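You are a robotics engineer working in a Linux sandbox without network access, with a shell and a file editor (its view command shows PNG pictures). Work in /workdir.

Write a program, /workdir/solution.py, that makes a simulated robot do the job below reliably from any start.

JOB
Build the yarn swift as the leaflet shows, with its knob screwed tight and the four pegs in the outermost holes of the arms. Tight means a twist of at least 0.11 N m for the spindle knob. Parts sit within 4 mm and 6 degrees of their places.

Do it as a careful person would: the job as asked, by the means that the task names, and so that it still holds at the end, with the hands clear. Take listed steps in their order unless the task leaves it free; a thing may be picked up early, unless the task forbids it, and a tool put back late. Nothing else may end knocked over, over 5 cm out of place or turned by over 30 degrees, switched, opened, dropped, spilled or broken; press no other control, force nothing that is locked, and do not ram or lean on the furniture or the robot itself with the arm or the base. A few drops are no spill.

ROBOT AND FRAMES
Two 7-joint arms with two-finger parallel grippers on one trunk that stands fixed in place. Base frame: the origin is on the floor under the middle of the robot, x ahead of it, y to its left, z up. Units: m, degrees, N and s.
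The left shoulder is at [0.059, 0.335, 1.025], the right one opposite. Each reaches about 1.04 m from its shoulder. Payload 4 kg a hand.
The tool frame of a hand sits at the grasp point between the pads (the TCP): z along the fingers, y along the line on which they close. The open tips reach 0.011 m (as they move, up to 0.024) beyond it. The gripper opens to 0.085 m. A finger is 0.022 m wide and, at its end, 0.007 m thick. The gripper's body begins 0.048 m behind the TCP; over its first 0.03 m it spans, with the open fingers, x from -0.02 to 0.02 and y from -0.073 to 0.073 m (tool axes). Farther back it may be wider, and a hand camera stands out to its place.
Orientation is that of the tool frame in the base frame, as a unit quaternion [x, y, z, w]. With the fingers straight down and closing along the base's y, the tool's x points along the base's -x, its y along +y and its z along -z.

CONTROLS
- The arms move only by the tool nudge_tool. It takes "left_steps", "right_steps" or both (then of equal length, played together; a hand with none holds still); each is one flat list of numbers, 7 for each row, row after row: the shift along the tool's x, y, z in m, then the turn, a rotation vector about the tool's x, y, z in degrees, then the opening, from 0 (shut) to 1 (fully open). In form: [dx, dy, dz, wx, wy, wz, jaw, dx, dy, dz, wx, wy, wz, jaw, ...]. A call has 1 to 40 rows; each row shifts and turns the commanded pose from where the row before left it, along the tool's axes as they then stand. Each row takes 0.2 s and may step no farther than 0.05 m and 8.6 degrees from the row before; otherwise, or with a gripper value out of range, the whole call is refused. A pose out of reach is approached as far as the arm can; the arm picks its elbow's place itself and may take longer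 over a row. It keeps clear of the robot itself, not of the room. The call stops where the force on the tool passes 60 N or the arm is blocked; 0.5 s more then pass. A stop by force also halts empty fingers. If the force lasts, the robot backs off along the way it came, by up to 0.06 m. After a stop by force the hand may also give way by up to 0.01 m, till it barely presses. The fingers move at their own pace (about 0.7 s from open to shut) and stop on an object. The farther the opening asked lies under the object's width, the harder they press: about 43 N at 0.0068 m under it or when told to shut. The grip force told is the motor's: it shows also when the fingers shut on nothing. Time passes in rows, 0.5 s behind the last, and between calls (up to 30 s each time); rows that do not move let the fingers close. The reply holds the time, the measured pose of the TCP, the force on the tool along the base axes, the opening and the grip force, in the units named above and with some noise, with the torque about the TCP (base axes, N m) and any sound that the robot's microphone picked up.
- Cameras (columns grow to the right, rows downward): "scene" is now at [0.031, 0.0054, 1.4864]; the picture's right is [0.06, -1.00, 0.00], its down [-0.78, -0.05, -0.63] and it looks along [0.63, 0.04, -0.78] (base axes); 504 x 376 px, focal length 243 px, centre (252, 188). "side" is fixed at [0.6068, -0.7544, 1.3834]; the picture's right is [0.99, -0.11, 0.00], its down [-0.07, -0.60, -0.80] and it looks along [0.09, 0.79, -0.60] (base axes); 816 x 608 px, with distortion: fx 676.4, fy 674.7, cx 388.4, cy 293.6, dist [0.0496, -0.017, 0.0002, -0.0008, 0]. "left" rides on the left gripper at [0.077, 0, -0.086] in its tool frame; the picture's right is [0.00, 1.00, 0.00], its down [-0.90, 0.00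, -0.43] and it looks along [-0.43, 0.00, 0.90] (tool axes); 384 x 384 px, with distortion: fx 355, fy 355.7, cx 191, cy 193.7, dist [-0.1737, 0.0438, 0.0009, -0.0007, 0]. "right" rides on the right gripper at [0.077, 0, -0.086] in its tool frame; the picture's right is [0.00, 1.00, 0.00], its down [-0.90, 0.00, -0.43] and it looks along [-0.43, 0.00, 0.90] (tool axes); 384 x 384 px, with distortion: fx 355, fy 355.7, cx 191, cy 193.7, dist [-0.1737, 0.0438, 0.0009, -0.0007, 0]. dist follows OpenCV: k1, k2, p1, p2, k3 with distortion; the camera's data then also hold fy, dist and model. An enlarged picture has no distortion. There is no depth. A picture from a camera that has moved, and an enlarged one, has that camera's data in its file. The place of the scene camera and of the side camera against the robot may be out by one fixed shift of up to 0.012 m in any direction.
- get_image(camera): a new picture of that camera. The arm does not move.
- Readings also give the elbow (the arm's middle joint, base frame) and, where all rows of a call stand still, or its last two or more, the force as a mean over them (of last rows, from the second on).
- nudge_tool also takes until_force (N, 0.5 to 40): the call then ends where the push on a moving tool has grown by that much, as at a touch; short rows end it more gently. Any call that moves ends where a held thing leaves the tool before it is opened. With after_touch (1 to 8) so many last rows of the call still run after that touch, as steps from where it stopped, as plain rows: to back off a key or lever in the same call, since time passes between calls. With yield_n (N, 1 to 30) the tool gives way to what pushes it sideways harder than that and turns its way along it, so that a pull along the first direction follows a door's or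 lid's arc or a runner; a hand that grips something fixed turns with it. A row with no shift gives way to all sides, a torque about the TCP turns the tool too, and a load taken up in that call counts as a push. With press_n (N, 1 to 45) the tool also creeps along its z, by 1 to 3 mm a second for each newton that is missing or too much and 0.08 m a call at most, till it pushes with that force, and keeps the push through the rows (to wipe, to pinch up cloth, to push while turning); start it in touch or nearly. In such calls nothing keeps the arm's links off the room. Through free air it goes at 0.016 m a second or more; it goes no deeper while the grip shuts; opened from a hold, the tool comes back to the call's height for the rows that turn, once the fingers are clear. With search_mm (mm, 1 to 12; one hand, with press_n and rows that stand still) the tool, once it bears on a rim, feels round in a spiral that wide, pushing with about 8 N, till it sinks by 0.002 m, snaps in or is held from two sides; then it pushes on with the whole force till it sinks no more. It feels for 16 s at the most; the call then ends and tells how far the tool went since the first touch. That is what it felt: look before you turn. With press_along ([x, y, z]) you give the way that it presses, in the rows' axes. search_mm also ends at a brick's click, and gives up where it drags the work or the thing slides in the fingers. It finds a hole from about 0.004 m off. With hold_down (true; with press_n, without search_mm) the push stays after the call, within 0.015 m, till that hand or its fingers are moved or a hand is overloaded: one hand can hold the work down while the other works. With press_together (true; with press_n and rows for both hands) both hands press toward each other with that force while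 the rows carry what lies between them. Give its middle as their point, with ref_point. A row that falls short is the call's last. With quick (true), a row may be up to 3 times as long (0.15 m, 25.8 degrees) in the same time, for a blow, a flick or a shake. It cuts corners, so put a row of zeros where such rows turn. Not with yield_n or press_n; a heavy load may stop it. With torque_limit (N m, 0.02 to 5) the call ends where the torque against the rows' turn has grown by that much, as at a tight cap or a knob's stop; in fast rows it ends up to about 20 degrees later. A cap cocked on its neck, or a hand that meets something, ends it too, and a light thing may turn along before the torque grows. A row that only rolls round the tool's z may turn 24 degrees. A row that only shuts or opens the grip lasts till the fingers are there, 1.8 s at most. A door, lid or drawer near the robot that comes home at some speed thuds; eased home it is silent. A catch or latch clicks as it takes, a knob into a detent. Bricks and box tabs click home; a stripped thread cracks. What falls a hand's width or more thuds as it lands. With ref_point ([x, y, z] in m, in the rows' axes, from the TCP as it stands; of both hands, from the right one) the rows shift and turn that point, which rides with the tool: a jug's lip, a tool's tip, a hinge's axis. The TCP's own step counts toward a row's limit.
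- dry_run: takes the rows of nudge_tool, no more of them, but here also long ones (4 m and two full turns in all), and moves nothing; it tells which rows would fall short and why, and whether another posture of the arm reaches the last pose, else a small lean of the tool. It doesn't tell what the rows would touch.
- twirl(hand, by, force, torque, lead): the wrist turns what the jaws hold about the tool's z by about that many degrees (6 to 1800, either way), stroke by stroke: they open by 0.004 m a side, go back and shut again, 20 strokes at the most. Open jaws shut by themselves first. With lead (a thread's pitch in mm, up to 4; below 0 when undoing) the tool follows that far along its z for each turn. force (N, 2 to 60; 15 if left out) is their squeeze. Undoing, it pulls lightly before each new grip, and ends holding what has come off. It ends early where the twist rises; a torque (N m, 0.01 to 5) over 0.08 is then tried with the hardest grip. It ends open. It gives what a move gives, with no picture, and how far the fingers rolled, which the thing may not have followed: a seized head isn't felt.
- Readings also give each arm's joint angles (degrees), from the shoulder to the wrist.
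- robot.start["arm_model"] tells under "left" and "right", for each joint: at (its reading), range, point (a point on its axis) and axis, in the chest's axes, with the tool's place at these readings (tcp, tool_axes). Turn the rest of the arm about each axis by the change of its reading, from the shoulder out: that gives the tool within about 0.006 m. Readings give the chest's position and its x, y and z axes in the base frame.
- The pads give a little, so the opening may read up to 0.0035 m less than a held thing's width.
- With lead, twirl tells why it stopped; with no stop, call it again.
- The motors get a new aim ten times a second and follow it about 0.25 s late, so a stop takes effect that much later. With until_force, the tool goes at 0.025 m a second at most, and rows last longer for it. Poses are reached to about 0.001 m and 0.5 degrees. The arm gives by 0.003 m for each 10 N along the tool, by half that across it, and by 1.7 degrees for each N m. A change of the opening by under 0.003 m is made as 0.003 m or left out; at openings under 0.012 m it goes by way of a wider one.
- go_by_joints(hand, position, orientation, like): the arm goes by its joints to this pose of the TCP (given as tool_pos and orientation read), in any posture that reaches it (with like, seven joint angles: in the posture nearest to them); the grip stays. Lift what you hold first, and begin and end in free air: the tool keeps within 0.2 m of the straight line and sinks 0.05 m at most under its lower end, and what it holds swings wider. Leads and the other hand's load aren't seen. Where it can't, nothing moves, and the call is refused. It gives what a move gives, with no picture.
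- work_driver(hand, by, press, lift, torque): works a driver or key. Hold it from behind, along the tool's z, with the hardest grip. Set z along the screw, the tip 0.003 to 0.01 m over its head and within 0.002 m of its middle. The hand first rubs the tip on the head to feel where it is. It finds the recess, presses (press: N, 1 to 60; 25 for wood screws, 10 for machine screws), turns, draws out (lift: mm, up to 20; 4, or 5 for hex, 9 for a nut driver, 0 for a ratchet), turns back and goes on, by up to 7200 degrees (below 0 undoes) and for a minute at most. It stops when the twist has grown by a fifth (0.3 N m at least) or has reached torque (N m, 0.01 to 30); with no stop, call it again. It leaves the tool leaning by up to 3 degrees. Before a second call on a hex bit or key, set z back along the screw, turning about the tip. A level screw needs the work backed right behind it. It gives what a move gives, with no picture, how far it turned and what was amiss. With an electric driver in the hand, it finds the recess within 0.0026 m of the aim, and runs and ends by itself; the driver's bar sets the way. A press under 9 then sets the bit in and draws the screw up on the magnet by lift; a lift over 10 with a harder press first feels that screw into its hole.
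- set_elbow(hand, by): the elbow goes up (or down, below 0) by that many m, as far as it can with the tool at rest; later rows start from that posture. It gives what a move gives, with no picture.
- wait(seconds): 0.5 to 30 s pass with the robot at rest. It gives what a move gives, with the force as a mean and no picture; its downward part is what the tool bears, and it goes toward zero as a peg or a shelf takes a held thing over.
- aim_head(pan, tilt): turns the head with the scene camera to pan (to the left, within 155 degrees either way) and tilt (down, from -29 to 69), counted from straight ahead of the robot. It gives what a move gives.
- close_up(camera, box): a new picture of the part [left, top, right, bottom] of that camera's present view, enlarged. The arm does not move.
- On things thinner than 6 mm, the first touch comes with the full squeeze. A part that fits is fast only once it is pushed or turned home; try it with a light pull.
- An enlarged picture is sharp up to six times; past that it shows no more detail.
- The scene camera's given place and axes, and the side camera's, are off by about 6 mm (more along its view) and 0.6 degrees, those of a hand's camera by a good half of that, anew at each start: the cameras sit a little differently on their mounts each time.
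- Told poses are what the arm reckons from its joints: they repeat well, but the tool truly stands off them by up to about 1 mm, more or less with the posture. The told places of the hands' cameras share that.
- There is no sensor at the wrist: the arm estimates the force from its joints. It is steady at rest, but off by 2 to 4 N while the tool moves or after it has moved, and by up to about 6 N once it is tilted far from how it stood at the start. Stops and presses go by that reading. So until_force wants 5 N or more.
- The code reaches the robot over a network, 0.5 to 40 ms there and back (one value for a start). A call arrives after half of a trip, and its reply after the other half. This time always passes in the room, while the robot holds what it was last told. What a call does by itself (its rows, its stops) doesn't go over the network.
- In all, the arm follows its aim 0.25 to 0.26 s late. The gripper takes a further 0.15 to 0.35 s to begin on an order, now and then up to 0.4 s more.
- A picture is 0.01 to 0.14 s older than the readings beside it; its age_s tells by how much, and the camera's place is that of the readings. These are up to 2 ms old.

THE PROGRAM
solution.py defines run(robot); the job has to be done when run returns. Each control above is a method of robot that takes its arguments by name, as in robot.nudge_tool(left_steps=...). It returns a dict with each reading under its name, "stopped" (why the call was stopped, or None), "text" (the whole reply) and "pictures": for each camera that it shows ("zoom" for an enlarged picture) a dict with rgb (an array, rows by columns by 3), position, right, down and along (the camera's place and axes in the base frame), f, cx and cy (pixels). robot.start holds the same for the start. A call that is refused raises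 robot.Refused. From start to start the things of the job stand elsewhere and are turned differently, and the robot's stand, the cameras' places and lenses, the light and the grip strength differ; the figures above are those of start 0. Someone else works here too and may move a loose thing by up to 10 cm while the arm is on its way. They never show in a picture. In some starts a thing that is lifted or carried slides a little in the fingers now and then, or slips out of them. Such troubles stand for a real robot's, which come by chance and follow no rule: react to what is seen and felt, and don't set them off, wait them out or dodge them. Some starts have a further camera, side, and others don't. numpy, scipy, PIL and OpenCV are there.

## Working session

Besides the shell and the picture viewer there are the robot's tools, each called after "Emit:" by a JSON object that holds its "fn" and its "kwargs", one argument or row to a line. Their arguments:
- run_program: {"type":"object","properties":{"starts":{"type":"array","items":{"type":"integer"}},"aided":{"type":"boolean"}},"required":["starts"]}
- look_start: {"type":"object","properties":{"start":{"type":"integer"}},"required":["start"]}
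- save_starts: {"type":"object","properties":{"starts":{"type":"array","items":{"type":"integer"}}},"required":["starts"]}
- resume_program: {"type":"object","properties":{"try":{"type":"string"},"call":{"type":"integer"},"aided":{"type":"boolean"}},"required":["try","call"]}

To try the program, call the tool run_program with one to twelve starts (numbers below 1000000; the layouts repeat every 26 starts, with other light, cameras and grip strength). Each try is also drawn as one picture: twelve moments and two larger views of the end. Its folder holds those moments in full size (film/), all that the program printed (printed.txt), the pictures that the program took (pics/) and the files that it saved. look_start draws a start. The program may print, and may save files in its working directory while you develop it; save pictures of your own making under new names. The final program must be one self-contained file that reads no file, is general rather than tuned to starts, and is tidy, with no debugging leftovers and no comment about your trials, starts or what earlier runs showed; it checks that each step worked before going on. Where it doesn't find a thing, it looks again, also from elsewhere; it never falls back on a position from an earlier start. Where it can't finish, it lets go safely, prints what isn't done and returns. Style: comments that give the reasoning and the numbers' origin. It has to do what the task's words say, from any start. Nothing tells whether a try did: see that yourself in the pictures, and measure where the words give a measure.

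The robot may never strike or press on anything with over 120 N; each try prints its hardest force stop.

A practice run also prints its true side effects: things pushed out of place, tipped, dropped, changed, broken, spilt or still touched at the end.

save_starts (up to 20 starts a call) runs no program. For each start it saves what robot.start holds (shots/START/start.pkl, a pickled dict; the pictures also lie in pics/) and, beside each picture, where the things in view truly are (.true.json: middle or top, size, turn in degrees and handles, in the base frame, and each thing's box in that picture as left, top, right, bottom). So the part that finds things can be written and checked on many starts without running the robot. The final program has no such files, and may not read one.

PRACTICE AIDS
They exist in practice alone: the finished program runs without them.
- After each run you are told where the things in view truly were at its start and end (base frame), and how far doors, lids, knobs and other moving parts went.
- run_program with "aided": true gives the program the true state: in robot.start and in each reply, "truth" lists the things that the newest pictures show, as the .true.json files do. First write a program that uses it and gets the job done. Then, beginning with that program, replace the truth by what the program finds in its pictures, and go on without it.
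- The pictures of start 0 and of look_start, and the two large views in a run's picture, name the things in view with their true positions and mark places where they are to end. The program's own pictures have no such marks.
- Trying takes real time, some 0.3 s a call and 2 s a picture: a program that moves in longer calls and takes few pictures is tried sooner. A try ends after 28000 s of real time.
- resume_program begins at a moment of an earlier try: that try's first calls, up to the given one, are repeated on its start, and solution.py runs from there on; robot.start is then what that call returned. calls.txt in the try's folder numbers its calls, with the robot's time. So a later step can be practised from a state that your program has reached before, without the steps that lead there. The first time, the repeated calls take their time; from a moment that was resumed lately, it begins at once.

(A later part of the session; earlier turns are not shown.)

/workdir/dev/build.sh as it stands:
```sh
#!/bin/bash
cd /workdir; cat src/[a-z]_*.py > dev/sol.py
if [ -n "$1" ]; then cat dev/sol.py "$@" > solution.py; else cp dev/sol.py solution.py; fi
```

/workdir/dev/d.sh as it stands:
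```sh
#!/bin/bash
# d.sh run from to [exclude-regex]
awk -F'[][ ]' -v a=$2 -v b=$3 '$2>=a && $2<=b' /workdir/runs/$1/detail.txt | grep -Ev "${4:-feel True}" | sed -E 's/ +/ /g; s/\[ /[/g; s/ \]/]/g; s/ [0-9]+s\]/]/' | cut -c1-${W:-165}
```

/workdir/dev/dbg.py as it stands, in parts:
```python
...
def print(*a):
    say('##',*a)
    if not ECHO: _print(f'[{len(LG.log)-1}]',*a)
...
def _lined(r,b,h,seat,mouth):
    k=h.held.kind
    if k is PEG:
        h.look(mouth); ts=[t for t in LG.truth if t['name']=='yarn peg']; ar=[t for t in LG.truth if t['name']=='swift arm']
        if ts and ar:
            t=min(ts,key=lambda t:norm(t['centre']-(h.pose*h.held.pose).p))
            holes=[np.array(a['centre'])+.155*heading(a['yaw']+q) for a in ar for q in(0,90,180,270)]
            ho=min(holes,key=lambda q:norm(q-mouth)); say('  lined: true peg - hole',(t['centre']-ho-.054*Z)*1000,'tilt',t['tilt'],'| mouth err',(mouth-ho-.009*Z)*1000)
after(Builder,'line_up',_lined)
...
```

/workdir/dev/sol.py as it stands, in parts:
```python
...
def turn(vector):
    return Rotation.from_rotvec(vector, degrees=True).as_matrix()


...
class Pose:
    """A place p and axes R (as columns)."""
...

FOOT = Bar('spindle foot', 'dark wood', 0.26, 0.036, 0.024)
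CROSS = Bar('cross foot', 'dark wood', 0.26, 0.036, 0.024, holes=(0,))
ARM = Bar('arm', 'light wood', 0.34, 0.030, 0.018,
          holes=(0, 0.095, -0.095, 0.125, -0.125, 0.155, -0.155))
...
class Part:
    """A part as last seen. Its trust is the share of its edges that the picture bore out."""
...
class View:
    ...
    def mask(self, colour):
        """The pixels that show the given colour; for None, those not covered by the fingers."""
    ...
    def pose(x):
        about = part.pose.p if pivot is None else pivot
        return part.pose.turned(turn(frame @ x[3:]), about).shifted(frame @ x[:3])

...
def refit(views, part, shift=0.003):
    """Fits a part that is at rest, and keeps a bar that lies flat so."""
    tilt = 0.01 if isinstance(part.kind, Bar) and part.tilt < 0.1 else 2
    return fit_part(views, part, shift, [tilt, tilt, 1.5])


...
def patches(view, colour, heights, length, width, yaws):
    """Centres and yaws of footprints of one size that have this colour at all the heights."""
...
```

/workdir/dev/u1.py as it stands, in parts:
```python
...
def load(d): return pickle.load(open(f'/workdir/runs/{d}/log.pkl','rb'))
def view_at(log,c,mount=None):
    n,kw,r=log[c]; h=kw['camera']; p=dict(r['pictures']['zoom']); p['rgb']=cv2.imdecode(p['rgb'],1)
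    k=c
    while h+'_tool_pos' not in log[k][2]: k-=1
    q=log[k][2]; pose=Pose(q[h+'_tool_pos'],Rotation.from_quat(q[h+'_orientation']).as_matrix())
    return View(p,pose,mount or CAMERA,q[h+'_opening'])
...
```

```bash
cd /workdir; python3 dev/show.py 032_start13 656:664 719:726; dev/d.sh 032_start13 790 1140 "feel True|  hold" | cut -c1-150 | head -90
```

```text
[791] put down peg [699.8 -230.4 792.8] tilt 0.0 q 1.00 | err [-1.2 -0.4 -30.2] tilt 0
[797] stock peg700,-232 peg840,122/90 peg740,-123(0.24)
[802] swift spindle foot [636.3 -29.5 752.] tilt 0.0 q 1.00 yaw 91.4 | err [-0.7 0.5 -0.] tilt 0 yaw -89.0 arm [636.3 -29.5 809.] tilt 0.0 q 1.00 yaw 
[811] inspect peg [715.9 -159.7 858.4] tilt 0.6 q 0.25 | err [9.9 -1.7 -1.6] tilt 22
[811] == confirm peg False
[819] stock peg700,-232 peg842,122/90 peg740,-123(0.24)
[820] plan peg [842.2 121.6 741.2] tilt 90.0 q 0.92 | err [-4.8 2.6 -14.8] tilt 90 ('left', -33, 50, 0.036, '->', 0, 50)
[821] plan peg [842.2 121.6 741.2] tilt 90.0 q 0.92 | err [-4.8 2.6 -14.8] tilt 90 ('left', -33, 50, 0.036, '->', 0, 50)
[822] plan peg [842.2 121.6 741.2] tilt 90.0 q 0.92 | err [-4.8 2.6 -14.8] tilt 90 ('left', -33, 50, 0.036, '->', 0, 50)
[823] plan peg [842.2 121.6 741.2] tilt 90.0 q 0.92 | err [-4.8 2.6 -14.8] tilt 90 ('left', -33, 50, 0.036, '->', 0, 50)
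[824] plan peg [842.2 121.6 741.2] tilt 90.0 q 0.92 | err [-4.8 2.6 -14.8] tilt 90 ('left', -33, 50, 0.036, '->', 45, 50)
[825] dry: right hand would fall short: row 4, 5, 6 (row 4: the arm would meet the other arm; short by 0.24 m and 69.0 de
[826] plan peg [842.2 121.6 741.2] tilt 90.0 q 0.92 | err [-4.8 2.6 -14.8] tilt 90 ('left', -33, 50, 0.036, '->', 45, 50)
[827] dry: right hand would fall short: row 4, 5, 6 (row 4: the arm would meet the other arm; short by 0.069 m and 20.0 d
[828] dry: right hand would fall short: row 4, 5, 6 (row 4: the arm would meet the other arm; short by 0.136 m and 39.0 d
[829] plan peg [842.2 121.6 741.2] tilt 90.0 q 0.92 | err [-4.8 2.6 -14.8] tilt 90 ('left', -33, 50, 0.036, '->', 0, 50)
[830] plan peg [842.2 121.6 741.2] tilt 90.0 q 0.92 | err [-4.8 2.6 -14.8] tilt 90 ('left', -33, 50, 0.036, '->', 0, 50)
[831] plan peg [842.2 121.6 741.2] tilt 90.0 q 0.92 | err [-4.8 2.6 -14.8] tilt 90 ('left', -33, 50, 0.036, '->', -45, 50)
[832] plan peg [842.2 121.6 741.2] tilt 90.0 q 0.92 | err [-4.8 2.6 -14.8] tilt 90 ('left', -33, 50, 0.036, '->', 0, 50)
[833] plan peg [575. 320. 747.9] tilt 90.0 q 1.00 | err [-178. 231. -8.1] tilt 90 ('right', 0, 50, 0.036, '->', -90, -40)
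[834] plan peg [842.2 121.6 741.2] tilt 90.0 q 0.92 | err [-4.8 2.6 -14.8] tilt 90 ('left', -33, 50, 0.036, '->', 0, 50)
[843] plan peg [839.2 122.8 750.3] tilt 90.0 q 0.66 | err [-7.8 3.8 -5.7] tilt 90 ('left', -33, 50, 0.036, '->', 0, 50)
[856] stop: stopped in row 6 (left hand): the force on the tool changed by as much
[856] feel False [-0.5 -0.1 6.6] F [-0.8, -0.3, 2.2]
[858] put down peg [574.5 319.7 753.5] tilt 90.0 q 1.00 | err [-11.5 -1.3 -29.5] tilt 90
[859] dry: right hand would fall short: row 1, 2, 3, 4 (row 1: the arm would meet the other arm; short by 0.094 m and 4.0
[860] dry: right hand would fall short: row 1, 2, 3, 4 (row 1: the arm would meet the other arm; short by 0.093 m and 3.0
[861] plan peg [574.5 319.7 753.5] tilt 90.0 q 1.00 | err [-11.5 -1.3 -29.5] tilt 90 ('left', 0, 50, 0.036, '->', 0, 50)
[862] dry: right hand would fall short: row 1, 2, 3, 4 (row 1: the arm would meet the other arm; short by 0.095 m and 4.0
[863] dry: right hand would fall short: row 1, 2, 3, 4 (row 1: the arm would meet the other arm; short by 0.093 m and 3.0
[864] plan peg [574.5 319.7 753.5] tilt 90.0 q 1.00 | err [-11.5 -1.3 -29.5] tilt 90 ('left', 0, 50, 0.036, '->', 0, 50)
[865] plan peg [574.5 319.7 753.5] tilt 90.0 q 1.00 | err [-11.5 -1.3 -29.5] tilt 90 ('left', 0, 50, 0.036, '->', 0, 50)
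[866] plan peg [574.5 319.7 753.5] tilt 90.0 q 1.00 | err [-11.5 -1.3 -29.5] tilt 90 ('left', 0, 50, 0.036, '->', 45, 50)
[867] plan peg [550. 345. 747.9] tilt 90.0 q 1.00 | err [-36. 24. -35.1] tilt 90 ('right', 45, 50, 0.036, '->', -90, -40)
[868] plan peg [574.5 319.7 753.5] tilt 90.0 q 1.00 | err [-11.5 -1.3 -29.5] tilt 90 ('left', 0, 50, 0.036, '->', 45, 50)
[875] plan peg [574.2 319.7 757.4] tilt 90.0 q 0.87 | err [-8.8 -0.3 -4.6] tilt 90 ('left', 0, 50, 0.036, '->', 45, 50)
[887] stop: stopped in row 7 (left hand): the force on the tool changed by as much
[887] feel False [-0.3 -0.1 6.6] F [0.1, -0.9, 2.0]
[889] put down peg [549.7 345.1 754.1] tilt 90.0 q 1.00 | err [-5.3 -5.9 -27.9] tilt 90
[890] dry: right hand would fall short: row 1, 2, 3, 4 (row 1: the arm would meet the other arm; short by 0.157 m and 11.
[891] dry: right hand would fall short: row 1, 2, 3, 4 (row 1: the arm would meet the other arm; short by 0.159 m and 11.
[892] plan peg [549.7 345.1 754.1] tilt 90.0 q 1.00 | err [-5.3 -5.9 -27.9] tilt 90 ('left', 45, 50, 0.036, '->', 0, 50)
[893] dry: right hand would fall short: row 1, 2, 3, 4 (row 1: the arm would meet the other arm; short by 0.239 m and 8.0
[894] dry: right hand would fall short: row 1, 2, 3, 4 (row 1: the arm would meet the other arm; short by 0.235 m and 8.0
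[895] plan peg [549.7 345.1 754.1] tilt 90.0 q 1.00 | err [-5.3 -5.9 -27.9] tilt 90 ('left', 45, 50, 0.036, '->', 45, 50)
[896] dry: right hand would fall short: row 1, 2, 3, 4 (row 1: the arm would meet the other arm; short by 0.156 m and 11.
[897] dry: right hand would fall short: row 1, 2, 3, 4 (row 1: the arm would meet the other arm; short by 0.159 m and 11.
[898] plan peg [549.7 345.1 754.1] tilt 90.0 q 1.00 | err [-5.3 -5.9 -27.9] tilt 90 ('left', 45, 50, 0.036, '->', 0, 50)
[899] plan peg [549.7 345.1 754.1] tilt 90.0 q 1.00 | err [-5.3 -5.9 -27.9] tilt 90 ('left', 45, 50, 0.036, '->', 0, 50)
[900] plan peg [549.7 345.1 754.1] tilt 90.0 q 1.00 | err [-5.3 -5.9 -27.9] tilt 90 ('left', 45, 50, 0.036, '->', -45, 50)
[901] plan peg [549.7 345.1 754.1] tilt 90.0 q 1.00 | err [-5.3 -5.9 -27.9] tilt 90 ('left', 45, 50, 0.036, '->', 45, 50)
[902] dry: right hand would fall short: row 1, 2, 3, 4 (row 1: the arm would meet the other arm; short by 0.174 m and 12.
[903] dry: right hand would fall short: row 1, 2, 3, 4 (row 1: the arm would meet the other arm; short by 0.176 m and 11.
[904] plan peg [549.7 345.1 754.1] tilt 90.0 q 1.00 | err [-5.3 -5.9 -27.9] tilt 90 ('left', 45, 50, 0.036, '->', 0, 50)
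[905] plan peg [549.7 345.1 754.1] tilt 90.0 q 1.00 | err [-5.3 -5.9 -27.9] tilt 90 ('left', 45, 50, 0.036, '->', 0, 50)
[906] plan peg [549.7 345.1 754.1] tilt 90.0 q 1.00 | err [-5.3 -5.9 -27.9] tilt 90 ('left', 45, 50, 0.036, '->', 45, 50)
[907] dry: right hand would fall short: row 1, 2, 3 (row 1: the arm would meet the other arm; short by 0.069 m and 4.0 de
[908] dry: right hand would fall short: row 1, 2, 3, 4 (row 1: the arm would meet the other arm; short by 0.048 m and 3.0
[909] plan peg [549.7 345.1 754.1] tilt 90.0 q 1.00 | err [-5.3 -5.9 -27.9] tilt 90 ('left', 45, 50, 0.036, '->', -45, 50)
[910] plan peg [549.7 345.1 754.1] tilt 90.0 q 1.00 | err [-5.3 -5.9 -27.9] tilt 90 ('left', 45, 50, 0.036, '->', 0, 50)
[911] plan peg [549.7 345.1 754.1] tilt 90.0 q 1.00 | err [-5.3 -5.9 -27.9] tilt 90 ('left', 45, 50, 0.036, '->', 90, 50)
[912] plan peg [580. 360. 747.9] tilt 90.0 q 1.00 | err [25. 9. -34.1] tilt 90 ('right', 90, 50, 0.036, '->', -90, -40)
[913] plan peg [549.7 345.1 754.1] tilt 90.0 q 1.00 | err [-5.3 -5.9 -27.9] tilt 90 ('left', 45, 50, 0.036, '->', 90, 50)
[920] plan peg [550.3 345.9 754.2] tilt 90.0 q 0.91 | err [-5.7 -5.1 -7.8] tilt 90 ('left', 45, 50, 0.036, '->', 90, 50)
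[932] stop: stopped in row 6 (left hand): the force on the tool changed by as much
[932] feel False [-0.2 0. 6.8] F [0.7, 0.9, 2.1]
[934] put down peg [579.8 360.2 753.7] tilt 90.0 q 1.00 | err [-0.2 -7.8 -29.3] tilt 87
[935] dry: right hand would fall short: row 1, 2, 3, 4, 5, 6 (row 1: the arm would meet the other arm; short by 0.292 m a
[936] dry: right hand would fall short: row 1, 2, 3, 4, 5, 6 (row 1: the arm would meet the other arm; short by 0.305 m a
[937] plan peg [579.8 360.2 753.7] tilt 90.0 q 1.00 | err [-0.2 -7.8 -29.3] tilt 87 ('left', 90, 50, 0.036, '->', 0, 50)
[938] plan peg [579.8 360.2 753.7] tilt 90.0 q 1.00 | err [-0.2 -7.8 -29.3] tilt 87 ('left', 90, 50, 0.036, '->', 0, 50)
[939] dry: right hand would fall short: row 1, 2, 3, 4, 5, 6 (row 1: the arm would meet the other arm; short by 0.338 m a
[940] dry: right hand would fall short: row 1, 2, 3, 4, 5 (row 1: the arm would meet the other arm; short by 0.35 m and 1
[941] plan peg [579.8 360.2 753.7] tilt 90.0 q 1.00 | err [-0.2 -7.8 -29.3] tilt 87 ('left', 90, 50, 0.036, '->', 0, 50)
[942] plan peg [579.8 360.2 753.7] tilt 90.0 q 1.00 | err [-0.2 -7.8 -29.3] tilt 87 ('left', 90, 50, 0.036, '->', 45, 50)
[943] dry: right hand would fall short: row 1, 2, 3, 4, 5, 6 (row 1: the arm would meet the other arm; short by 0.342 m a
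[944] dry: right hand would fall short: row 1, 2, 3, 4, 5, 6 (row 1: the arm would meet the other arm; short by 0.385 m a
[945] plan peg [579.8 360.2 753.7] tilt 90.0 q 1.00 | err [-0.2 -7.8 -29.3] tilt 87 ('left', 90, 50, 0.036, '->', 45, 50)
[946] dry: right hand would fall short: row 1, 2, 3, 4, 5, 6 (row 1: the arm would meet the other arm; short by 0.288 m a
[947] dry: right hand would fall short: row 1, 2, 3, 4, 5, 6 (row 1: the arm would meet the other arm; short by 0.298 m a
[948] plan peg [579.8 360.2 753.7] tilt 90.0 q 1.00 | err [-0.2 -7.8 -29.3] tilt 87 ('left', 90, 50, 0.036, '->', 0, 50)
[949] plan peg [579.8 360.2 753.7] tilt 90.0 q 1.00 | err [-0.2 -7.8 -29.3] tilt 87 ('left', 90, 50, 0.036, '->', 0, 50)
[950] plan peg [579.8 360.2 753.7] tilt 90.0 q 1.00 | err [-0.2 -7.8 -29.3] tilt 87 ('left', 90, 50, 0.036, '->', 45, 50)
[951] dry: right hand would fall short: row 1, 2, 3, 4, 5, 6 (row 1: the arm would meet the other arm; short by 0.342 m a
[952] dry: right hand would fall short: row 1, 2, 3, 4, 5 (row 1: the arm would meet the other arm; short by 0.359 m and 
[953] plan peg [579.8 360.2 753.7] tilt 90.0 q 1.00 | err [-0.2 -7.8 -29.3] tilt 87 ('left', 90, 50, 0.036, '->', -45, 50)
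[954] plan peg [579.8 360.2 753.7] tilt 90.0 q 1.00 | err [-0.2 -7.8 -29.3] tilt 87 ('left', 90, 50, 0.036, '->', -45, 50)
[955] plan peg [579.8 360.2 753.7] tilt 90.0 q 1.00 | err [-0.2 -7.8 -29.3] tilt 87 ('left', 90, 50, 0.036, '->', 0, 50)
[956] plan peg [579.8 360.2 753.7] tilt 90.0 q 1.00 | err [-0.2 -7.8 -29.3] tilt 87 ('left', 90, 50, 0.036, '->', 45, 50)
[957] dry: right hand would fall short: row 1, 2, 3, 4, 5 (row 1: the arm would meet the other arm; short by 0.449 m and 
```

View /workdir/pics/m.png

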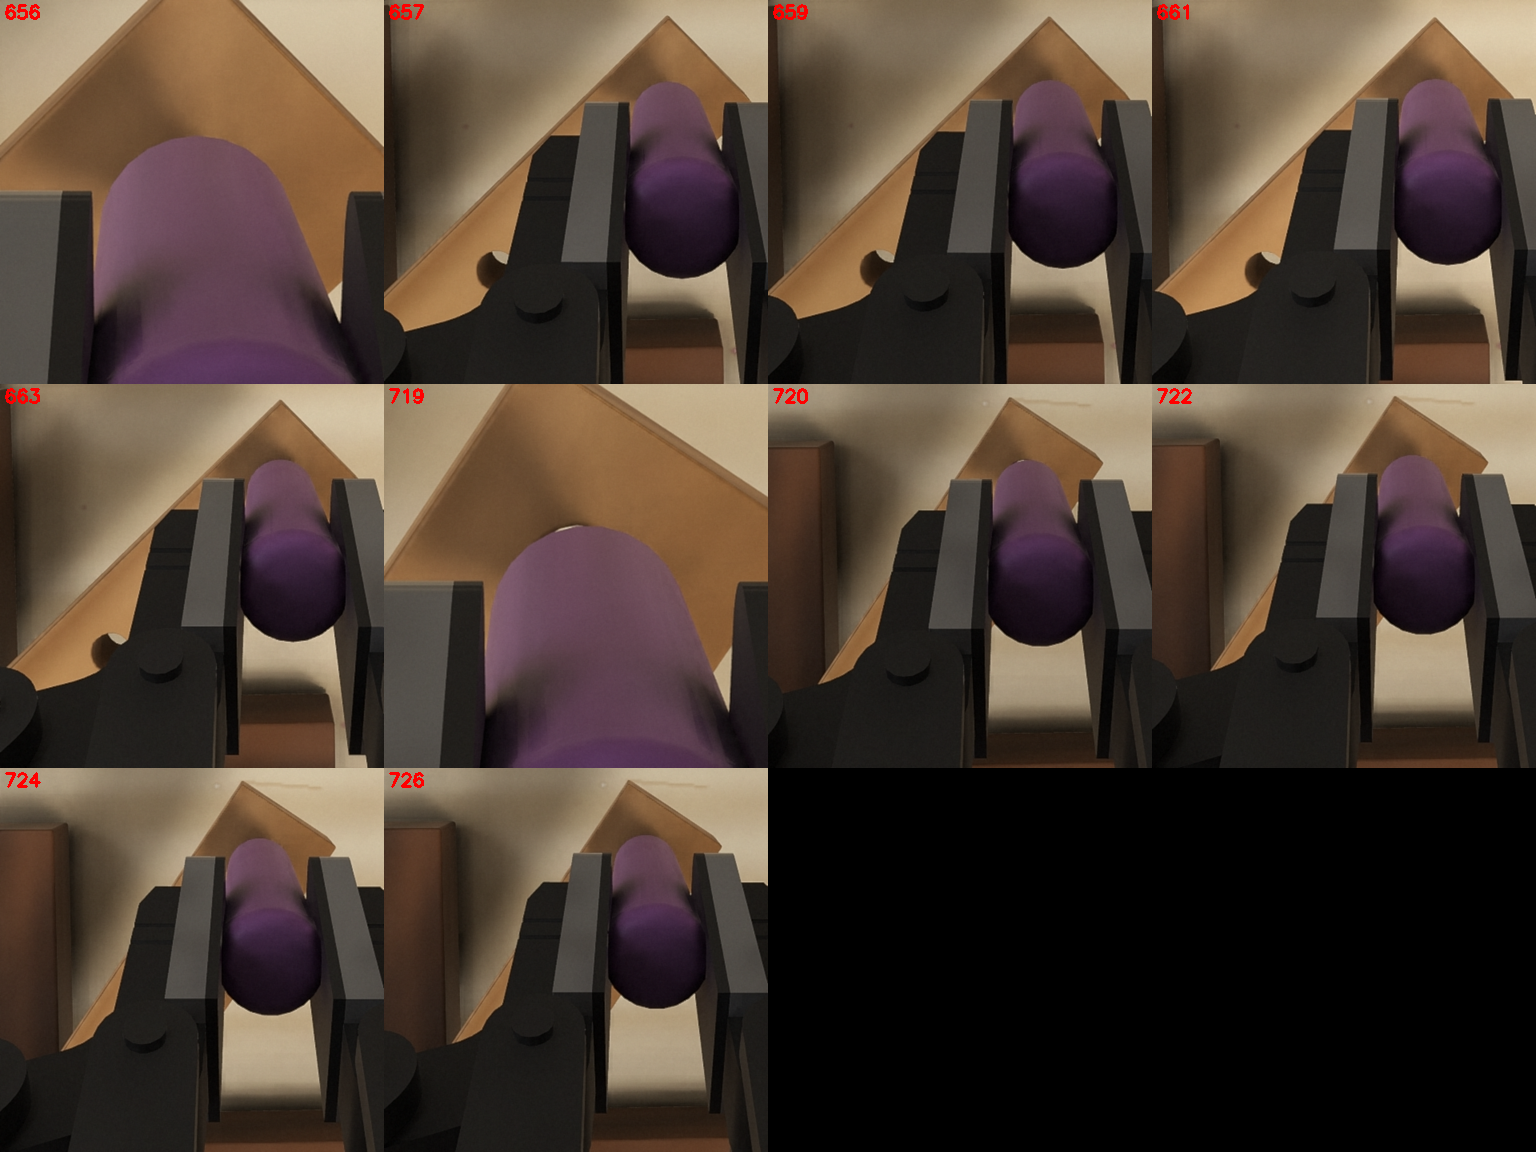

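```bash
cd /workdir; dev/d.sh 032_start13 990 1140 "feel True|  hold|  plan|dry:" | cut -c1-170 | head -40; python3 dev/show.py 032_start13 -l 1026:1046 | cut -c1-200; python3 - <<'E'
import pickle
log=pickle.load(open('/workdir/runs/032_start13/log.pkl','rb'))
for c in (1033,1034,1035,1036,1037,1040,1045):
    n,kw,r=log[c]; print(c,n,r.get('left_joint angles'),r.get('left_orientation'),r.get('left_elbow')); 
print(log[1035][2]['text'][:900]); print(log[1036][2]['text'][:900])
print(log[0][2]['arm_model']['left']['range'])
E
```

```text
[1034] put down peg [605.1 369.7 792.8] tilt 0.0 q 1.00 | err [-1.9 -0.3 -31.2] tilt 3
[1034] ## peg: it cannot be brought to its place
[1035] ## peg: the left hand fell short of its aim
[1036] ## peg: the left hand fell short of its aim
[1037] ## peg: the left hand fell short of its aim
[1038] ## peg: the left hand fell short of its aim
[1042] ## peg: the left hand fell short of its aim
[1050] swift spindle foot [636.2 -29.7 752.] tilt 0.0 q 1.00 yaw 91.4 | err [-0.8 0.3 -0.] tilt 0 yaw -89.0 arm [636.2 -29.7 809.] tilt 0.0 q 1.00 yaw -146.3 | err [
[1059] inspect peg [716. -159.8 856.7] tilt 0.8 q 0.25 | err [10. -1.8 -3.3] tilt 22
[1059] == confirm peg False
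[1061] ## peg: the left hand fell short of its aim
[1066] swift spindle foot [636.4 -29.3 752.] tilt 0.0 q 1.00 yaw 91.4 | err [-0.6 0.7 -0.] tilt 0 yaw -89.0 arm [636.4 -29.3 809.] tilt 0.0 q 1.00 yaw -146.3 | err [
[1075] inspect peg [715.8 -159. 859.5] tilt 1.5 q 0.26 | err [9.8 -1. -0.5] tilt 22
[1075] == confirm peg False
[1080] stock peg700,-230 peg605,370 peg740,-123(0.10)
[1102] ## peg: the swift is no longer where it was
[1109] put down peg [600. -209.8 792.9] tilt 0.0 q 1.00 | err [0. 0.2 -30.1] tilt 0
[1115] stock peg605,370 peg600,-210 peg605,-233/90
[1118] swift spindle foot [636.4 -29.3 752.] tilt 0.0 q 1.00 yaw 91.4 | err [-0.6 0.7 -0.] tilt 0 yaw -89.0 arm [636.4 -29.3 809.] tilt 0.0 q 1.00 yaw -160.3 | err [
[1127] inspect peg [687.1 -174.4 857.7] tilt 3.8 q 0.00 | err [87.1 35.6 64.7] tilt 0
[1127] == confirm peg False
[1131] ## peg: the left hand fell short of its aim
[1131] ## Gave up at: peg. Not built in: 3 x peg.
1026 nudge_tool left 1299.6 [0.58, 0.3632, 0.7749] 0.0156 [0.4, 1.3, 2.1] {'left_steps': 1}  []
1027 nudge_tool left 1300.9 [0.5798, 0.3632, 0.815] 0.0156 [2.4, -1.1, 0.9] {'left_steps': 4}  []
1028 close_up left 0.0 None None None {'box': [96, 127, 308, 339]}  []
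1029 nudge_tool left 1306.0 [0.5847, 0.3696, 0.8251] 0.0156 [0.6, 0.7, 1.6] {'left_steps': 23}  []
1030 close_up left 0.0 None None None {'box': [92, 119, 313, 340]}  []
1031 nudge_tool left 1307.2 [0.5827, 0.3695, 0.808] 0.0156 [1.8, -0.4, 2.6] {'left_steps': 3}  []
1032 nudge_tool left 1309.3 [0.5829, 0.3697, 0.7925] 0.0156 [2.7, -0.7, 3.7] {'left_steps': 8, 'until_force': 6}  []
1033 nudge_tool left 1310.4 [0.5829, 0.3697, 0.7914] 0.0325 [1.4, 0.0, 1.7] {'left_steps': 1}  []
1034 nudge_tool left 1311.9 [0.5828, 0.3703, 0.8416] 0.0325 [1.6, 1.7, 3.3] {'left_steps': 5}  []
1035 nudge_tool left 1313.7 [0.5847, 0.3708, 0.8856] 0.0325 [1.3, 0.2, 2.3] {'left_steps': 7}  []
1036 nudge_tool left 1314.5 [0.586, 0.371, 0.8941] 0.0325 [1.6, 2.9, 2.2] {'left_steps': 5}  []
1037 nudge_tool left 1315.2 [0.5879, 0.3715, 0.9016] 0.0325 [1.5, 0.6, 1.2] {'left_steps': 5}  []
1038 nudge_tool left 1315.9 [0.5895, 0.3725, 0.9115] 0.0325 [1.4, -0.2, 1.8] {'left_steps': 4}  []
1039 nudge_tool left 1317.4 [0.5917, 0.3719, 0.9391] 0.0325 [2.3, 0.5, 2.7] {'left_steps': 4}  []
1040 nudge_tool left 1318.9 [0.5896, 0.3712, 1.0292] 0.0325 [2.3, 1.5, 2.7] {'left_steps': 5}  []
1041 go_by_joints left 1319.6 [0.5895, 0.3724, 1.0301] 0.0325 [1.9, 0.6, 2.7] {'position': [0.59, 0.372, 1.03]}  []
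1042 nudge_tool left 1321.9 [0.5706, 0.3731, 1.0313] 0.0325 [1.8, 1.3, 0.9] {'left_steps': 13}  []
1043 nudge_tool left 1323.0 [0.5705, 0.3732, 1.0309] 0.0325 [1.9, 1.5, 1.0] {'left_steps': 3}  []
1044 go_by_joints left 1323.8 [0.5705, 0.3732, 1.0309] 0.0325 [2.0, 1.1, 1.0] {'position': [0.571, 0.373, 1.031]}  []
1045 nudge_tool left 1326.3 [0.5803, 0.4001, 1.0297] 0.0325 [0.3, 0.3, 1.5] {'left_steps': 10}  []
1046 nudge_tool right 1327.4 [0.5797, -0.4, 1.0301] 0.0853 [0.2, 0.3, -1.2] {'right_steps': 3}  []
1033 nudge_tool [-32.7, 80.5, -25.4, 138.9, -162.4, 100.4, -143.8] [0.798, 0.002, 0.602, 0.002] [0.4051, 0.5592, 1.0969]
1034 nudge_tool [-33.7, 71.9, -29.2, 143.2, -167.3, 96.8, -144.9] [0.798, 0.001, 0.603, 0.003] [0.3889, 0.556, 1.158]
1035 nudge_tool [-47.7, 75.0, -52.9, 144.9, -175.2, 88.5, -124.5] [0.799, 0.001, 0.601, 0.003] [0.327, 0.6351, 1.1378]
1036 nudge_tool [-44.3, 68.6, -47.5, 145.0, -175.3, 87.6, -132.8] [0.799, 0.001, 0.602, 0.003] [0.3341, 0.6079, 1.183]
1037 nudge_tool [-42.2, 64.2, -44.1, 145.0, -175.6, 86.3, -138.1] [0.799, 0.001, 0.601, 0.003] [0.334, 0.5879, 1.2121]
1040 nudge_tool [-33.0, 24.0, -27.8, 142.4, -174.5, 56.7, -170.5] [0.799, -0.003, 0.601, 0.006] [0.198, 0.427, 1.4102]
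1045 nudge_tool [-27.7, 16.1, -22.5, 97.7, -175.4, -42.5, -175.3] [0.976, -0.001, 0.217, -0.001] [0.1589, 0.388, 1.43]
clock: 1313.7
left_tool_pos: [0.5847, 0.3708, 0.8856]
left_orientation: [0.799, 0.001, 0.601, 0.003]
left_force: [1.3, 0.2, 2.3]
left_moment: [0.19, 0.28, -0.23]
left_opening: 0.0325
left_grip_force: 0.0
left_joint angles: [-47.7, 75.0, -52.9, 144.9, -175.2, 88.5, -124.5]
left_elbow: [0.327, 0.6351, 1.1378]
left hand out of reach, approached as far as the arm can: row 3 (row 3: joint 4, 5 at its end (1 is at the shoulder); short by 0.015 m and 0.0 degrees)
right_tool_pos: [0.5798, -0.3999, 1.03]
right_orientation: [0.976, 0.001, 0.217, 0.001]
right_force: [-0.1, 1.2, -1.0]
right_moment: [-0.24, 0.16, -0.21]
right_opening: 0.0853
right_grip_force: 0.1
right_joint angles: [-3.9, 14.4, 8.1, 98.5, -9.8, 43.1, 17.1]
right_elbow: [0.1651, -0.3429, 1.432]
left joints allow a turn about the tool's z of: [310.0, -60.0]
chest position: [0.0001, 0.0001, 1.0249]
chest axes: [[1.0, 0.0001, -0.0001], 
clock: 1314.5
left_tool_pos: [0.586, 0.371, 0.8941]
left_orientation: [0.799, 0.001, 0.602, 0.003]
left_force: [1.6, 2.9, 2.2]
left_moment: [0.14, 0.44, -0.51]
left_opening: 0.0325
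left_grip_force: 0.1
left_joint angles: [-44.3, 68.6, -47.5, 145.0, -175.3, 87.6, -132.8]
left_elbow: [0.3341, 0.6079, 1.183]
left hand out of reach, approached as far as the arm can: row 1 (row 1: joint 4, 5 at its end (1 is at the shoulder); short by 0.01 m and 0.0 degrees)
right_tool_pos: [0.5797, -0.3999, 1.0302]
right_orientation: [0.976, 0.001, 0.217, 0.001]
right_force: [0.2, 1.1, -1.3]
right_moment: [-0.09, 0.11, -0.2]
right_opening: 0.0853
right_grip_force: 0.1
right_joint angles: [-3.9, 14.4, 8.1, 98.5, -9.7, 43.1, 17.1]
right_elbow: [0.1651, -0.3429, 1.432]
left joints allow a turn about the tool's z of: [320.0, -50.0]
chest position: [-0.0, 0.0, 1.0249]
chest axes: [[1.0, 0.0, 0.0], [0.0, 1.0, 0.0]
[[-175.0, 175.0], [-126.0, 126.0], [-175.0, 175.0], [2.0, 145.0], [-175.0, 175.0], [-117.0, 117.0], [-175.0, 175.0]]
```

```bash
cd /workdir; for r in 032_start6 032_start14 032_start13; do echo $r; grep -E "rocked|lined|confirm peg" runs/$r/detail.txt | sed -E 's/\[[0-9]+ [0-9]+s\] +//; s/rocked //; s/ mm q /\//; s/lined: true peg - hole/\nL/; s/tilt.*//; s/== confirm peg//' | tr '\n' ' ' | sed 's/ L/\nL/g'; echo; done
```

```text
032_start6

L [0.28 1.19 3.  ]  0.3/1.00 0.1/1.00 0.2/1.00 0.2/1.00  True 
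L [-0.67 -0.5   4.  ]  0.2/1.00 0.0/1.00 0.4/1.00 -0.2/1.00  True 
L [ 0.4 -0.4  5. ]  0.1/1.00 0.5/1.00 0.2/1.00 0.9/1.00  True 
L [-0.72  0.19  5.  ]  -0.1/0.95 -0.2/1.00 -0.2/1.00 -0.3/1.00  True  True  True  True  True 
032_start14

L [-0.6 -0.4  5. ]  -1.1/1.00 0.1/1.00 0.1/1.00 -0.2/1.00  True 
L [ 0.4 -0.4  4. ]  -0.0/1.00 0.0/1.00 0.1/1.00 0.1/1.00  False  False  True 
L [ 0.02 -0.31  4.  ]  0.2/1.00 0.1/1.00 0.3/1.00 0.1/1.00  True 
L [-0.71 -1.64  6.  ]  -0.2/1.00 -0.7/1.00 -0.5/1.00 -0.3/1.00  True  True  True  True  True 
032_start13

L [1.33 1.5  5.  ]  -0.3/1.00 -0.6/1.00 -0.5/1.00 0.0/0.00  True 
L [1.33 1.5  5.  ]  0.3/1.00 -0.9/1.00 0.0/0.00 0.0/0.00  False  False 
L [-0.99 -0.58  5.  ]  0.0/0.00 0.0/0.00 0.0/0.00 0.0/0.00  False  False  False  False  False  False 
```

```bash
cd /workdir; grep -n "confirm peg" runs/032_start14/detail.txt | head -5; W=260 dev/d.sh 032_start14 815 905 "  hold|  plan|dry:" | head -40
```

```text
197:[642 994s] == confirm peg True
221:[721 1097s] == confirm peg False
226:[736 1114s] == confirm peg False
332:[877 1190s] == confirm peg True
356:[955 1288s] == confirm peg True
[853] feel True [0.4 0.2 0.1] F [-1.1, 1.4, 2.1]
[858] turned arms 26.3
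[858] ## peg: the fingers had no room to grip it
[862] stock peg727,-156 peg736,-83 peg784,-157
[868] swift spindle foot [635.3 34.1 752.] tilt 0.0 q 1.00 yaw 91.1 | err [1.3 -1.9 -0.] tilt 0 yaw -90.0 arm [635.3 34.1 809.] tilt 0.0 q 1.00 yaw -111.1 | err [0.3 -0.9 0.] tilt 0 yaw 69.0
[877] inspect peg [778. -25.3 855.4] tilt 0.7 q 0.99 | err [-0. -1.3 0.4] tilt 0
[877] == confirm peg True
[877] >>>> step 13 peg resume at 875
[891] feel True [0. -0.1 -0.1] F [-1.9, 0.4, 2.2]
[897] turned arms 68.8
[905] swift spindle foot [633.2 34.5 752.] tilt 0.0 q 1.00 yaw 89.9 | err [-0.8 -1.5 -0.] tilt 0 yaw -90.0 arm [633.2 34.5 809.] tilt 0.0 q 1.00 yaw -41.1 | err [-1.8 -1.5 0.] tilt 180 yaw -132.0
```

```bash
cd /workdir; W=260 dev/d.sh 032_start14 700 760 "  hold|  plan|dry:" | head -30; python3 dev/show.py 032_start14 713:736
```

```text
[704] target arm [632.6 35.3 809.7] tilt 0.5 q 0.93 yaw -44.7 | err [-1.4 -0.7 0.7] tilt 0 yaw 46.0
[707] lined: true peg - hole [0.4 -0.4 4.] tilt 0 | mouth err [-0.69 -0.09 -0.51]
[708] rocked -0.0 mm q 1.00
[709] feel True [0. 0. 0.] F [-1.5, -1.6, 0.3]
[710] rocked 0.0 mm q 1.00
[711] feel True [0. 0. -0.4] F [-1.6, -0.8, 0.1]
[712] rocked 0.1 mm q 1.00
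[713] feel True [0.1 -0.1 -0.3] F [-1.5, -0.6, -0.9]
[714] rocked 0.1 mm q 1.00
[721] inspect peg [741.6 -74.6 854.6] tilt 3.0 q 0.00 | err [4.6 7.4 0.6] tilt 0
[721] == confirm peg False
[721] ## peg: it is not on its seat
[724] stock peg727,-157 peg784,-157 peg740,-81(0.56)
[727] swift spindle foot [632.3 34.5 752.] tilt 0.0 q 1.00 yaw 89.8 | err [-1.7 -1.5 -0.] tilt 0 yaw -90.0 arm [632.3 34.5 809.] tilt 0.0 q 1.00 yaw -134.8 | err [-1.7 -1.5 0.] tilt 0 yaw 42.0
[736] inspect peg [743.2 -77.2 856.1] tilt 3.0 q 0.16 | err [6.2 4.8 2.1] tilt 0
[736] == confirm peg False
[743] stock peg727,-156 peg736,-83 peg784,-157
```

View /workdir/pics/m.png

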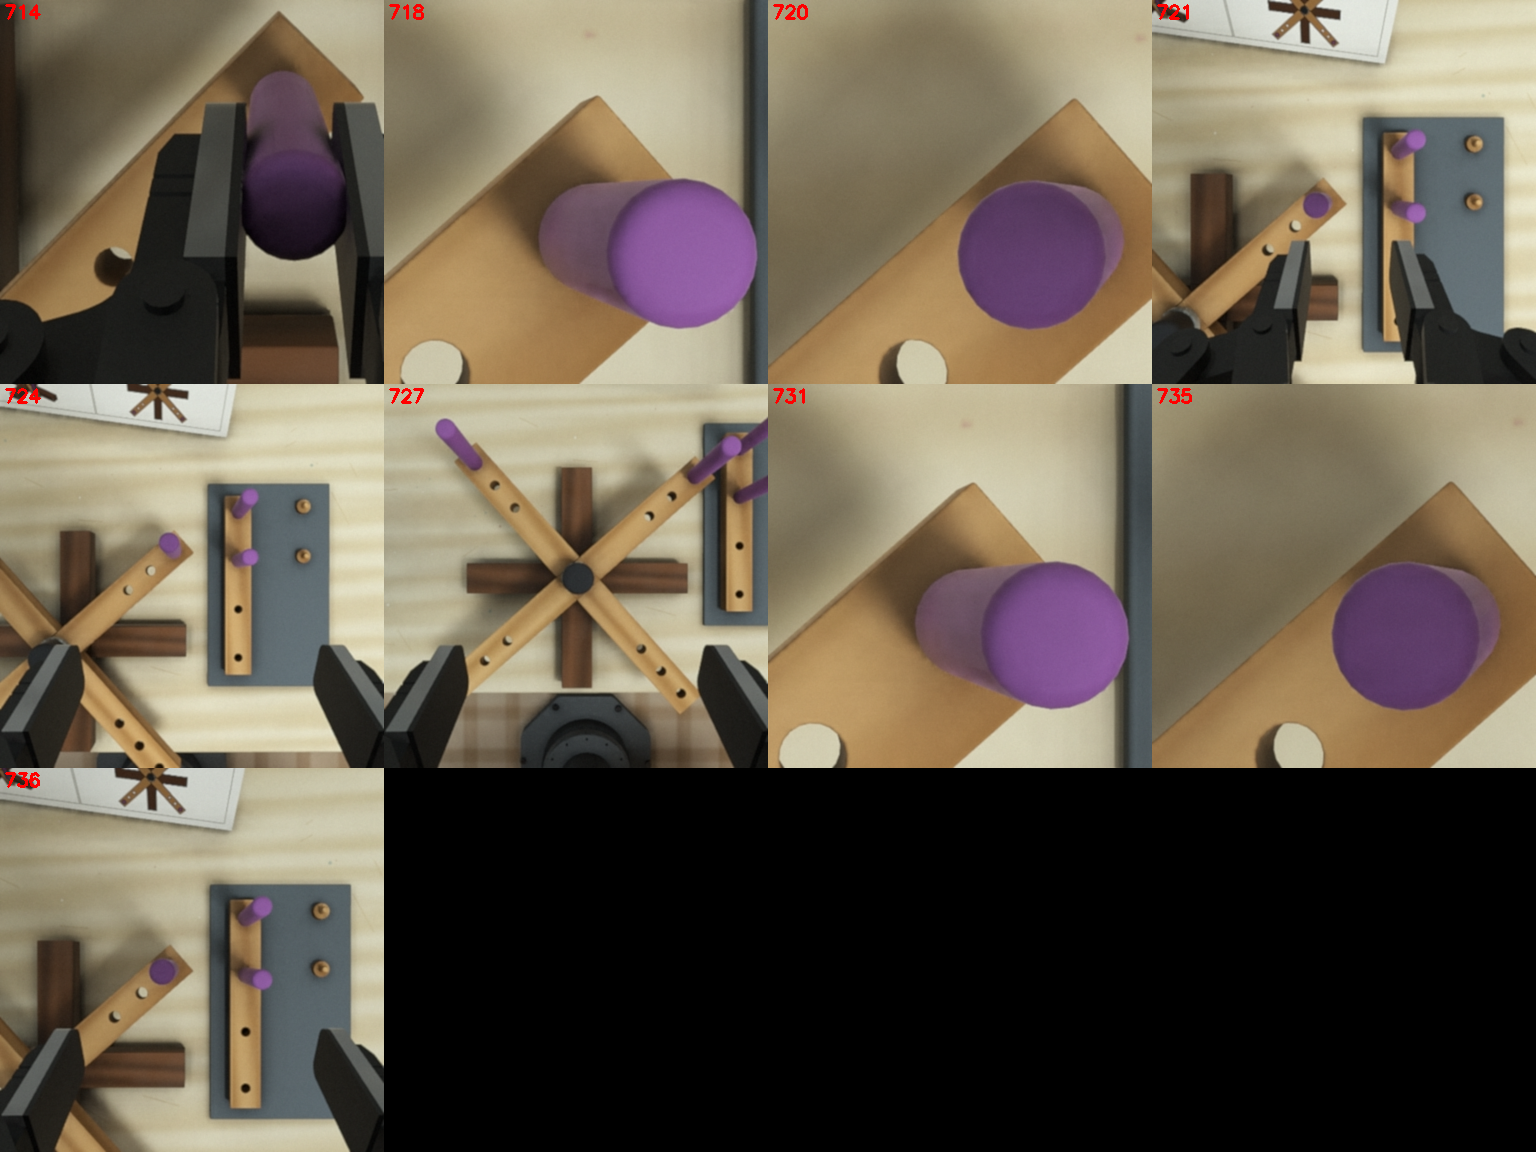

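```bash
cd /workdir; cat dev/u1.py; cat dev/u6.py | head -30
```

```text
import sys; sys.path.insert(0,'/workdir/dev')
from sol import *
import pickle
np.set_printoptions(precision=2,suppress=True,linewidth=170)
def load(d): return pickle.load(open(f'/workdir/runs/{d}/log.pkl','rb'))
def view_at(log,c,mount=None):
    n,kw,r=log[c]; h=kw['camera']; p=dict(r['pictures']['zoom']); p['rgb']=cv2.imdecode(p['rgb'],1)
    k=c
    while h+'_tool_pos' not in log[k][2]: k-=1
    q=log[k][2]; pose=Pose(q[h+'_tool_pos'],Rotation.from_quat(q[h+'_orientation']).as_matrix())
    return View(p,pose,mount or CAMERA,q[h+'_opening'])
if __name__=='__main__':
    log=load('020_start0')
    print(log[0][2]['arm_model']['left']['range'], log[0][2]['arm_model']['right']['range'])
    # pad/finger brightness across full pictures
    for d in('020_start0','020_start6'):
        log=load(d); out=[]
        for c,(n,kw,r) in enumerate(log):
            if n=='close_up' and kw['box']==[0,0,384,384] and kw['camera']=='right':
                v=view_at(log,c); v.mask(None); r_,g,b=np.log(v.rgb+4).transpose(2,0,1); t=np.dstack([g,r_-g,b-g])
                out.append((c,round(float(v.camera.p[2]),2),np.median(t[v.free&(g>np.median(g[v.free]))],0)))
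        for o in out[::3]: print(*o,end=' | ')
        print()
    log=load('020_start0'); print([l for l in open('/workdir/runs/020_start0/detail.txt') if 'mount' in l])
def truth(log,c,name):
    t=log[c][2]['truth']; t=t['things'] if isinstance(t,dict) else t
    return [(x['centre'],x['yaw'],x['tilt']) for x in t if name in x['name']]
from u1 import *
import time
class Fake:
    Refused=ValueError
    def __init__(s,st): s.start=st
    def dry_run(s,**k): return {'text':'every row is in reach'}
KINDS={k.name:k for k in (*KIT,RACK,UNSEEN)}
def state(run,i):
    log=load(run); b=Builder(Fake(log[0][2])); st=pickle.load(open(f'/workdir/runs/{run}/states.pkl','rb'))[i][2]
    for n,ps in st['lists'].items(): setattr(b.table,n,[Part(KINDS[k],Pose(p,R),t) for k,p,R,t in ps])
    b.table.bare=st['bare']; return b
def desc(t): return (t[1].name,round(float(bearing(np.cross(Z,t[2].R[:,1])))),round(float(np.degrees(np.arcsin(t[2].R[2,0])))),round(t[3],3))
if __name__=='__main__':
    b=state('027_start18',3); T=b.table
    print([(p.kind.name,p.pose.p*1000,p.tilt) for p in T.loose],T.skew)
    for p in T.loose:
        t=time.process_time(); print(T.better_site(p)*1000,time.process_time()-t)
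    p=T.loose[0]; sh=T.better_site(p); T.move_swift(0*Z,-T.skew,LOWER_ARM)
    passing=[T.obstacles(but=T.built)-s*sh for s in(.5,1)]
    for f in T.feet: print([desc(t) for t in takings(f,SLIDING_GRIPS,b.hands,np.vstack([T.obstacles([f]),*passing]))])
    T.move_swift(sh)
    for a in range(0,90,15):
        print(a,[len(takings(p,GRIPS[PEG]+MOVING_GRIPS[PEG],b.hands,T.obstacles([p]))) for p in T.loose],T.better_site(p)*1000); T.move_swift(0*Z,15,LOWER_ARM)
```

```bash
cd /workdir/dev; ./build.sh; cat > v1.py <<'E'
from u1 import *
log=load('032_start14')
print([l for l in open('/workdir/runs/032_start14/detail.txt') if 'mount' in l])
v=view_at(log,727)
print(patches(v,'light wood',.809+np.array([-.5,1])*.009,.34,.03,range(0,180,2)))
m=np.hstack([v.rgb[...,::-1]]+[np.dstack([v.mask(c)*255]*3) for c in('light wood','dark wood','table')])
cv2.imwrite('/workdir/pics/m.png',m)
for y in range(-144,-130,2):
    f=refit([v],Part(ARM,Pose([.6323,.0345,.809],turn(y*Z)))); print(y,f.yaw,f.trust,f.pose.p*1000)
E
python3 v1.py
```

```text
['[8 23s]   mount True [-1.17  2.   -4.27]\n', '[14 28s]   mount True [ 1.26 -3.26  5.11]\n']
[(array([0.62, 0.04, 0.  ]), 132), (array([0.6, 0. , 0. ]), 40)]
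-144 -138.1816359668541 0.7197802197802198 [629.59  31.31 812.43]
-142 -138.18016564605523 0.717032967032967 [629.59  31.3  812.44]
-140 -138.17957892854875 0.7197802197802198 [629.59  31.31 812.44]
-138 -138.1776532652657 0.7197802197802198 [629.59  31.31 812.44]
-136 -138.1775248497788 0.717032967032967 [629.59  31.31 812.44]
-134 -138.1761109593709 0.7197802197802198 [629.59  31.31 812.43]
-132 -138.17488882420412 0.7197802197802198 [629.59  31.31 812.44][ WARN:0@0.734] global loadsave.cpp:1063 imwrite_ Unsupported depth image for selected encoder is fallbacked to CV_8U.
```

View /workdir/pics/m.png

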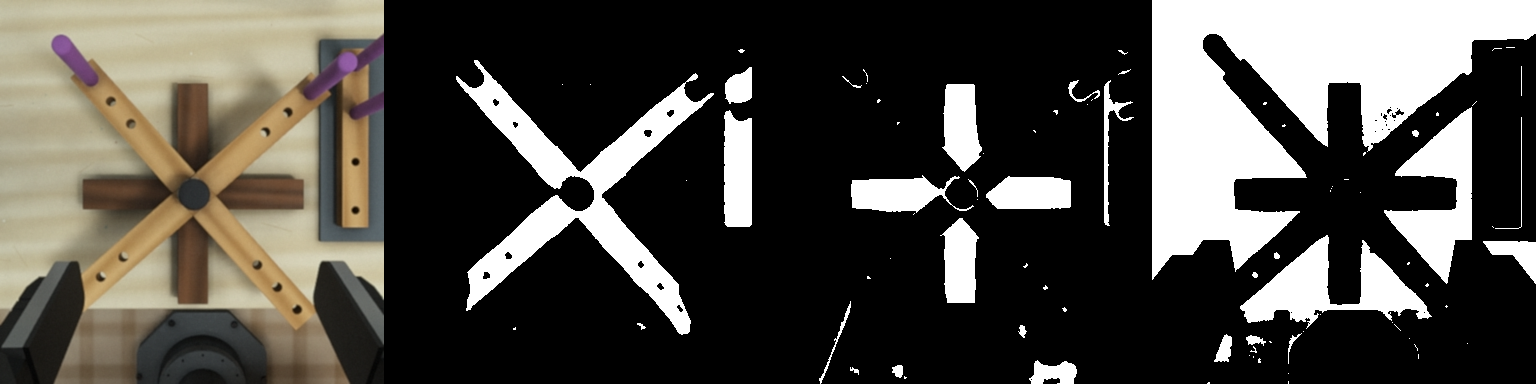

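```bash
cd /workdir; W=250 dev/d.sh 032_start25 14 110 "  plan|dry:" | head -30; python3 dev/show.py 032_start25 17:24 44:52
```

```text
[14] mount True [-1.7 -1.07 -1.85]
[22] stock spi686,155 arm688,235 armv688,302
[28] stock crov687,168 arm688,236 armv688,303
[38] stock spi714,-137 crov687,168 arm688,236 armv688,303 peg676,-323/90(0.62) peg613,-327/90(0.58) peg742,-331/90(0.56)
[44] stock spi715,-135 crov687,168 arm688,236 armv688,303 spa532,-381 was735,-385 was796,-385 kno612,-350(0.64) peg788,-305 peg615,-304 peg673,-304 peg731,-304
[44] >>>> step 1 spindle foot resume at 42
[51] stock spi687,170 arm688,236 armv688,303 spa532,-381 was735,-385 was796,-385 kno612,-350(0.64) peg788,-305 peg615,-304 peg673,-304 peg731,-304
[67] feel True [0.1 -0.1 0.1] F [1.2, 0.5, -0.1]
[71] hold spindle foot [686.8 168.7 800.6] tilt 2.6 q 0.71 yaw -180.0 | err [-27.2 305.7 48.6] tilt 0 yaw -10.0 in hand [43.58 -0.64 39.3]
[75] hold spindle foot [650.4 29.3 785.3] tilt 2.4 q 0.72 yaw 90.3 | err [-63.6 166.3 33.3] tilt 0 yaw -10.0 in hand [43.58 -0.58 39.27]
[77] stop: stopped in row 6 (left hand): the force on the tool changed by as much
[77] feel False [0.6 -0.2 6.] F [-0.3, 0.7, 0.2]
[79] put down spindle foot [650.4 29.3 757.9] tilt 0.0 q 1.00 yaw 89.6 | err [-63.6 166.3 5.9] tilt 0 yaw -10.0
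[91] inspect spindle foot [650.1 30.2 755.8] tilt 0.0 q 0.80 yaw 89.4 | err [-63.9 167.2 3.8] tilt 0 yaw -10.0
[91] == confirm spindle foot True
[91] >>>> step 2 cross foot resume at 89
[99] stock arm687,235 armv688,301 spa532,-381 was735,-385 was796,-385 kno612,-350(0.64) peg788,-305 peg615,-304 peg673,-304 peg731,-304
[105] stock arm687,236 armv688,303 spa532,-381 was735,-385 was796,-385 kno612,-350(0.64) peg788,-305 peg615,-304 peg673,-304 peg731,-304
```

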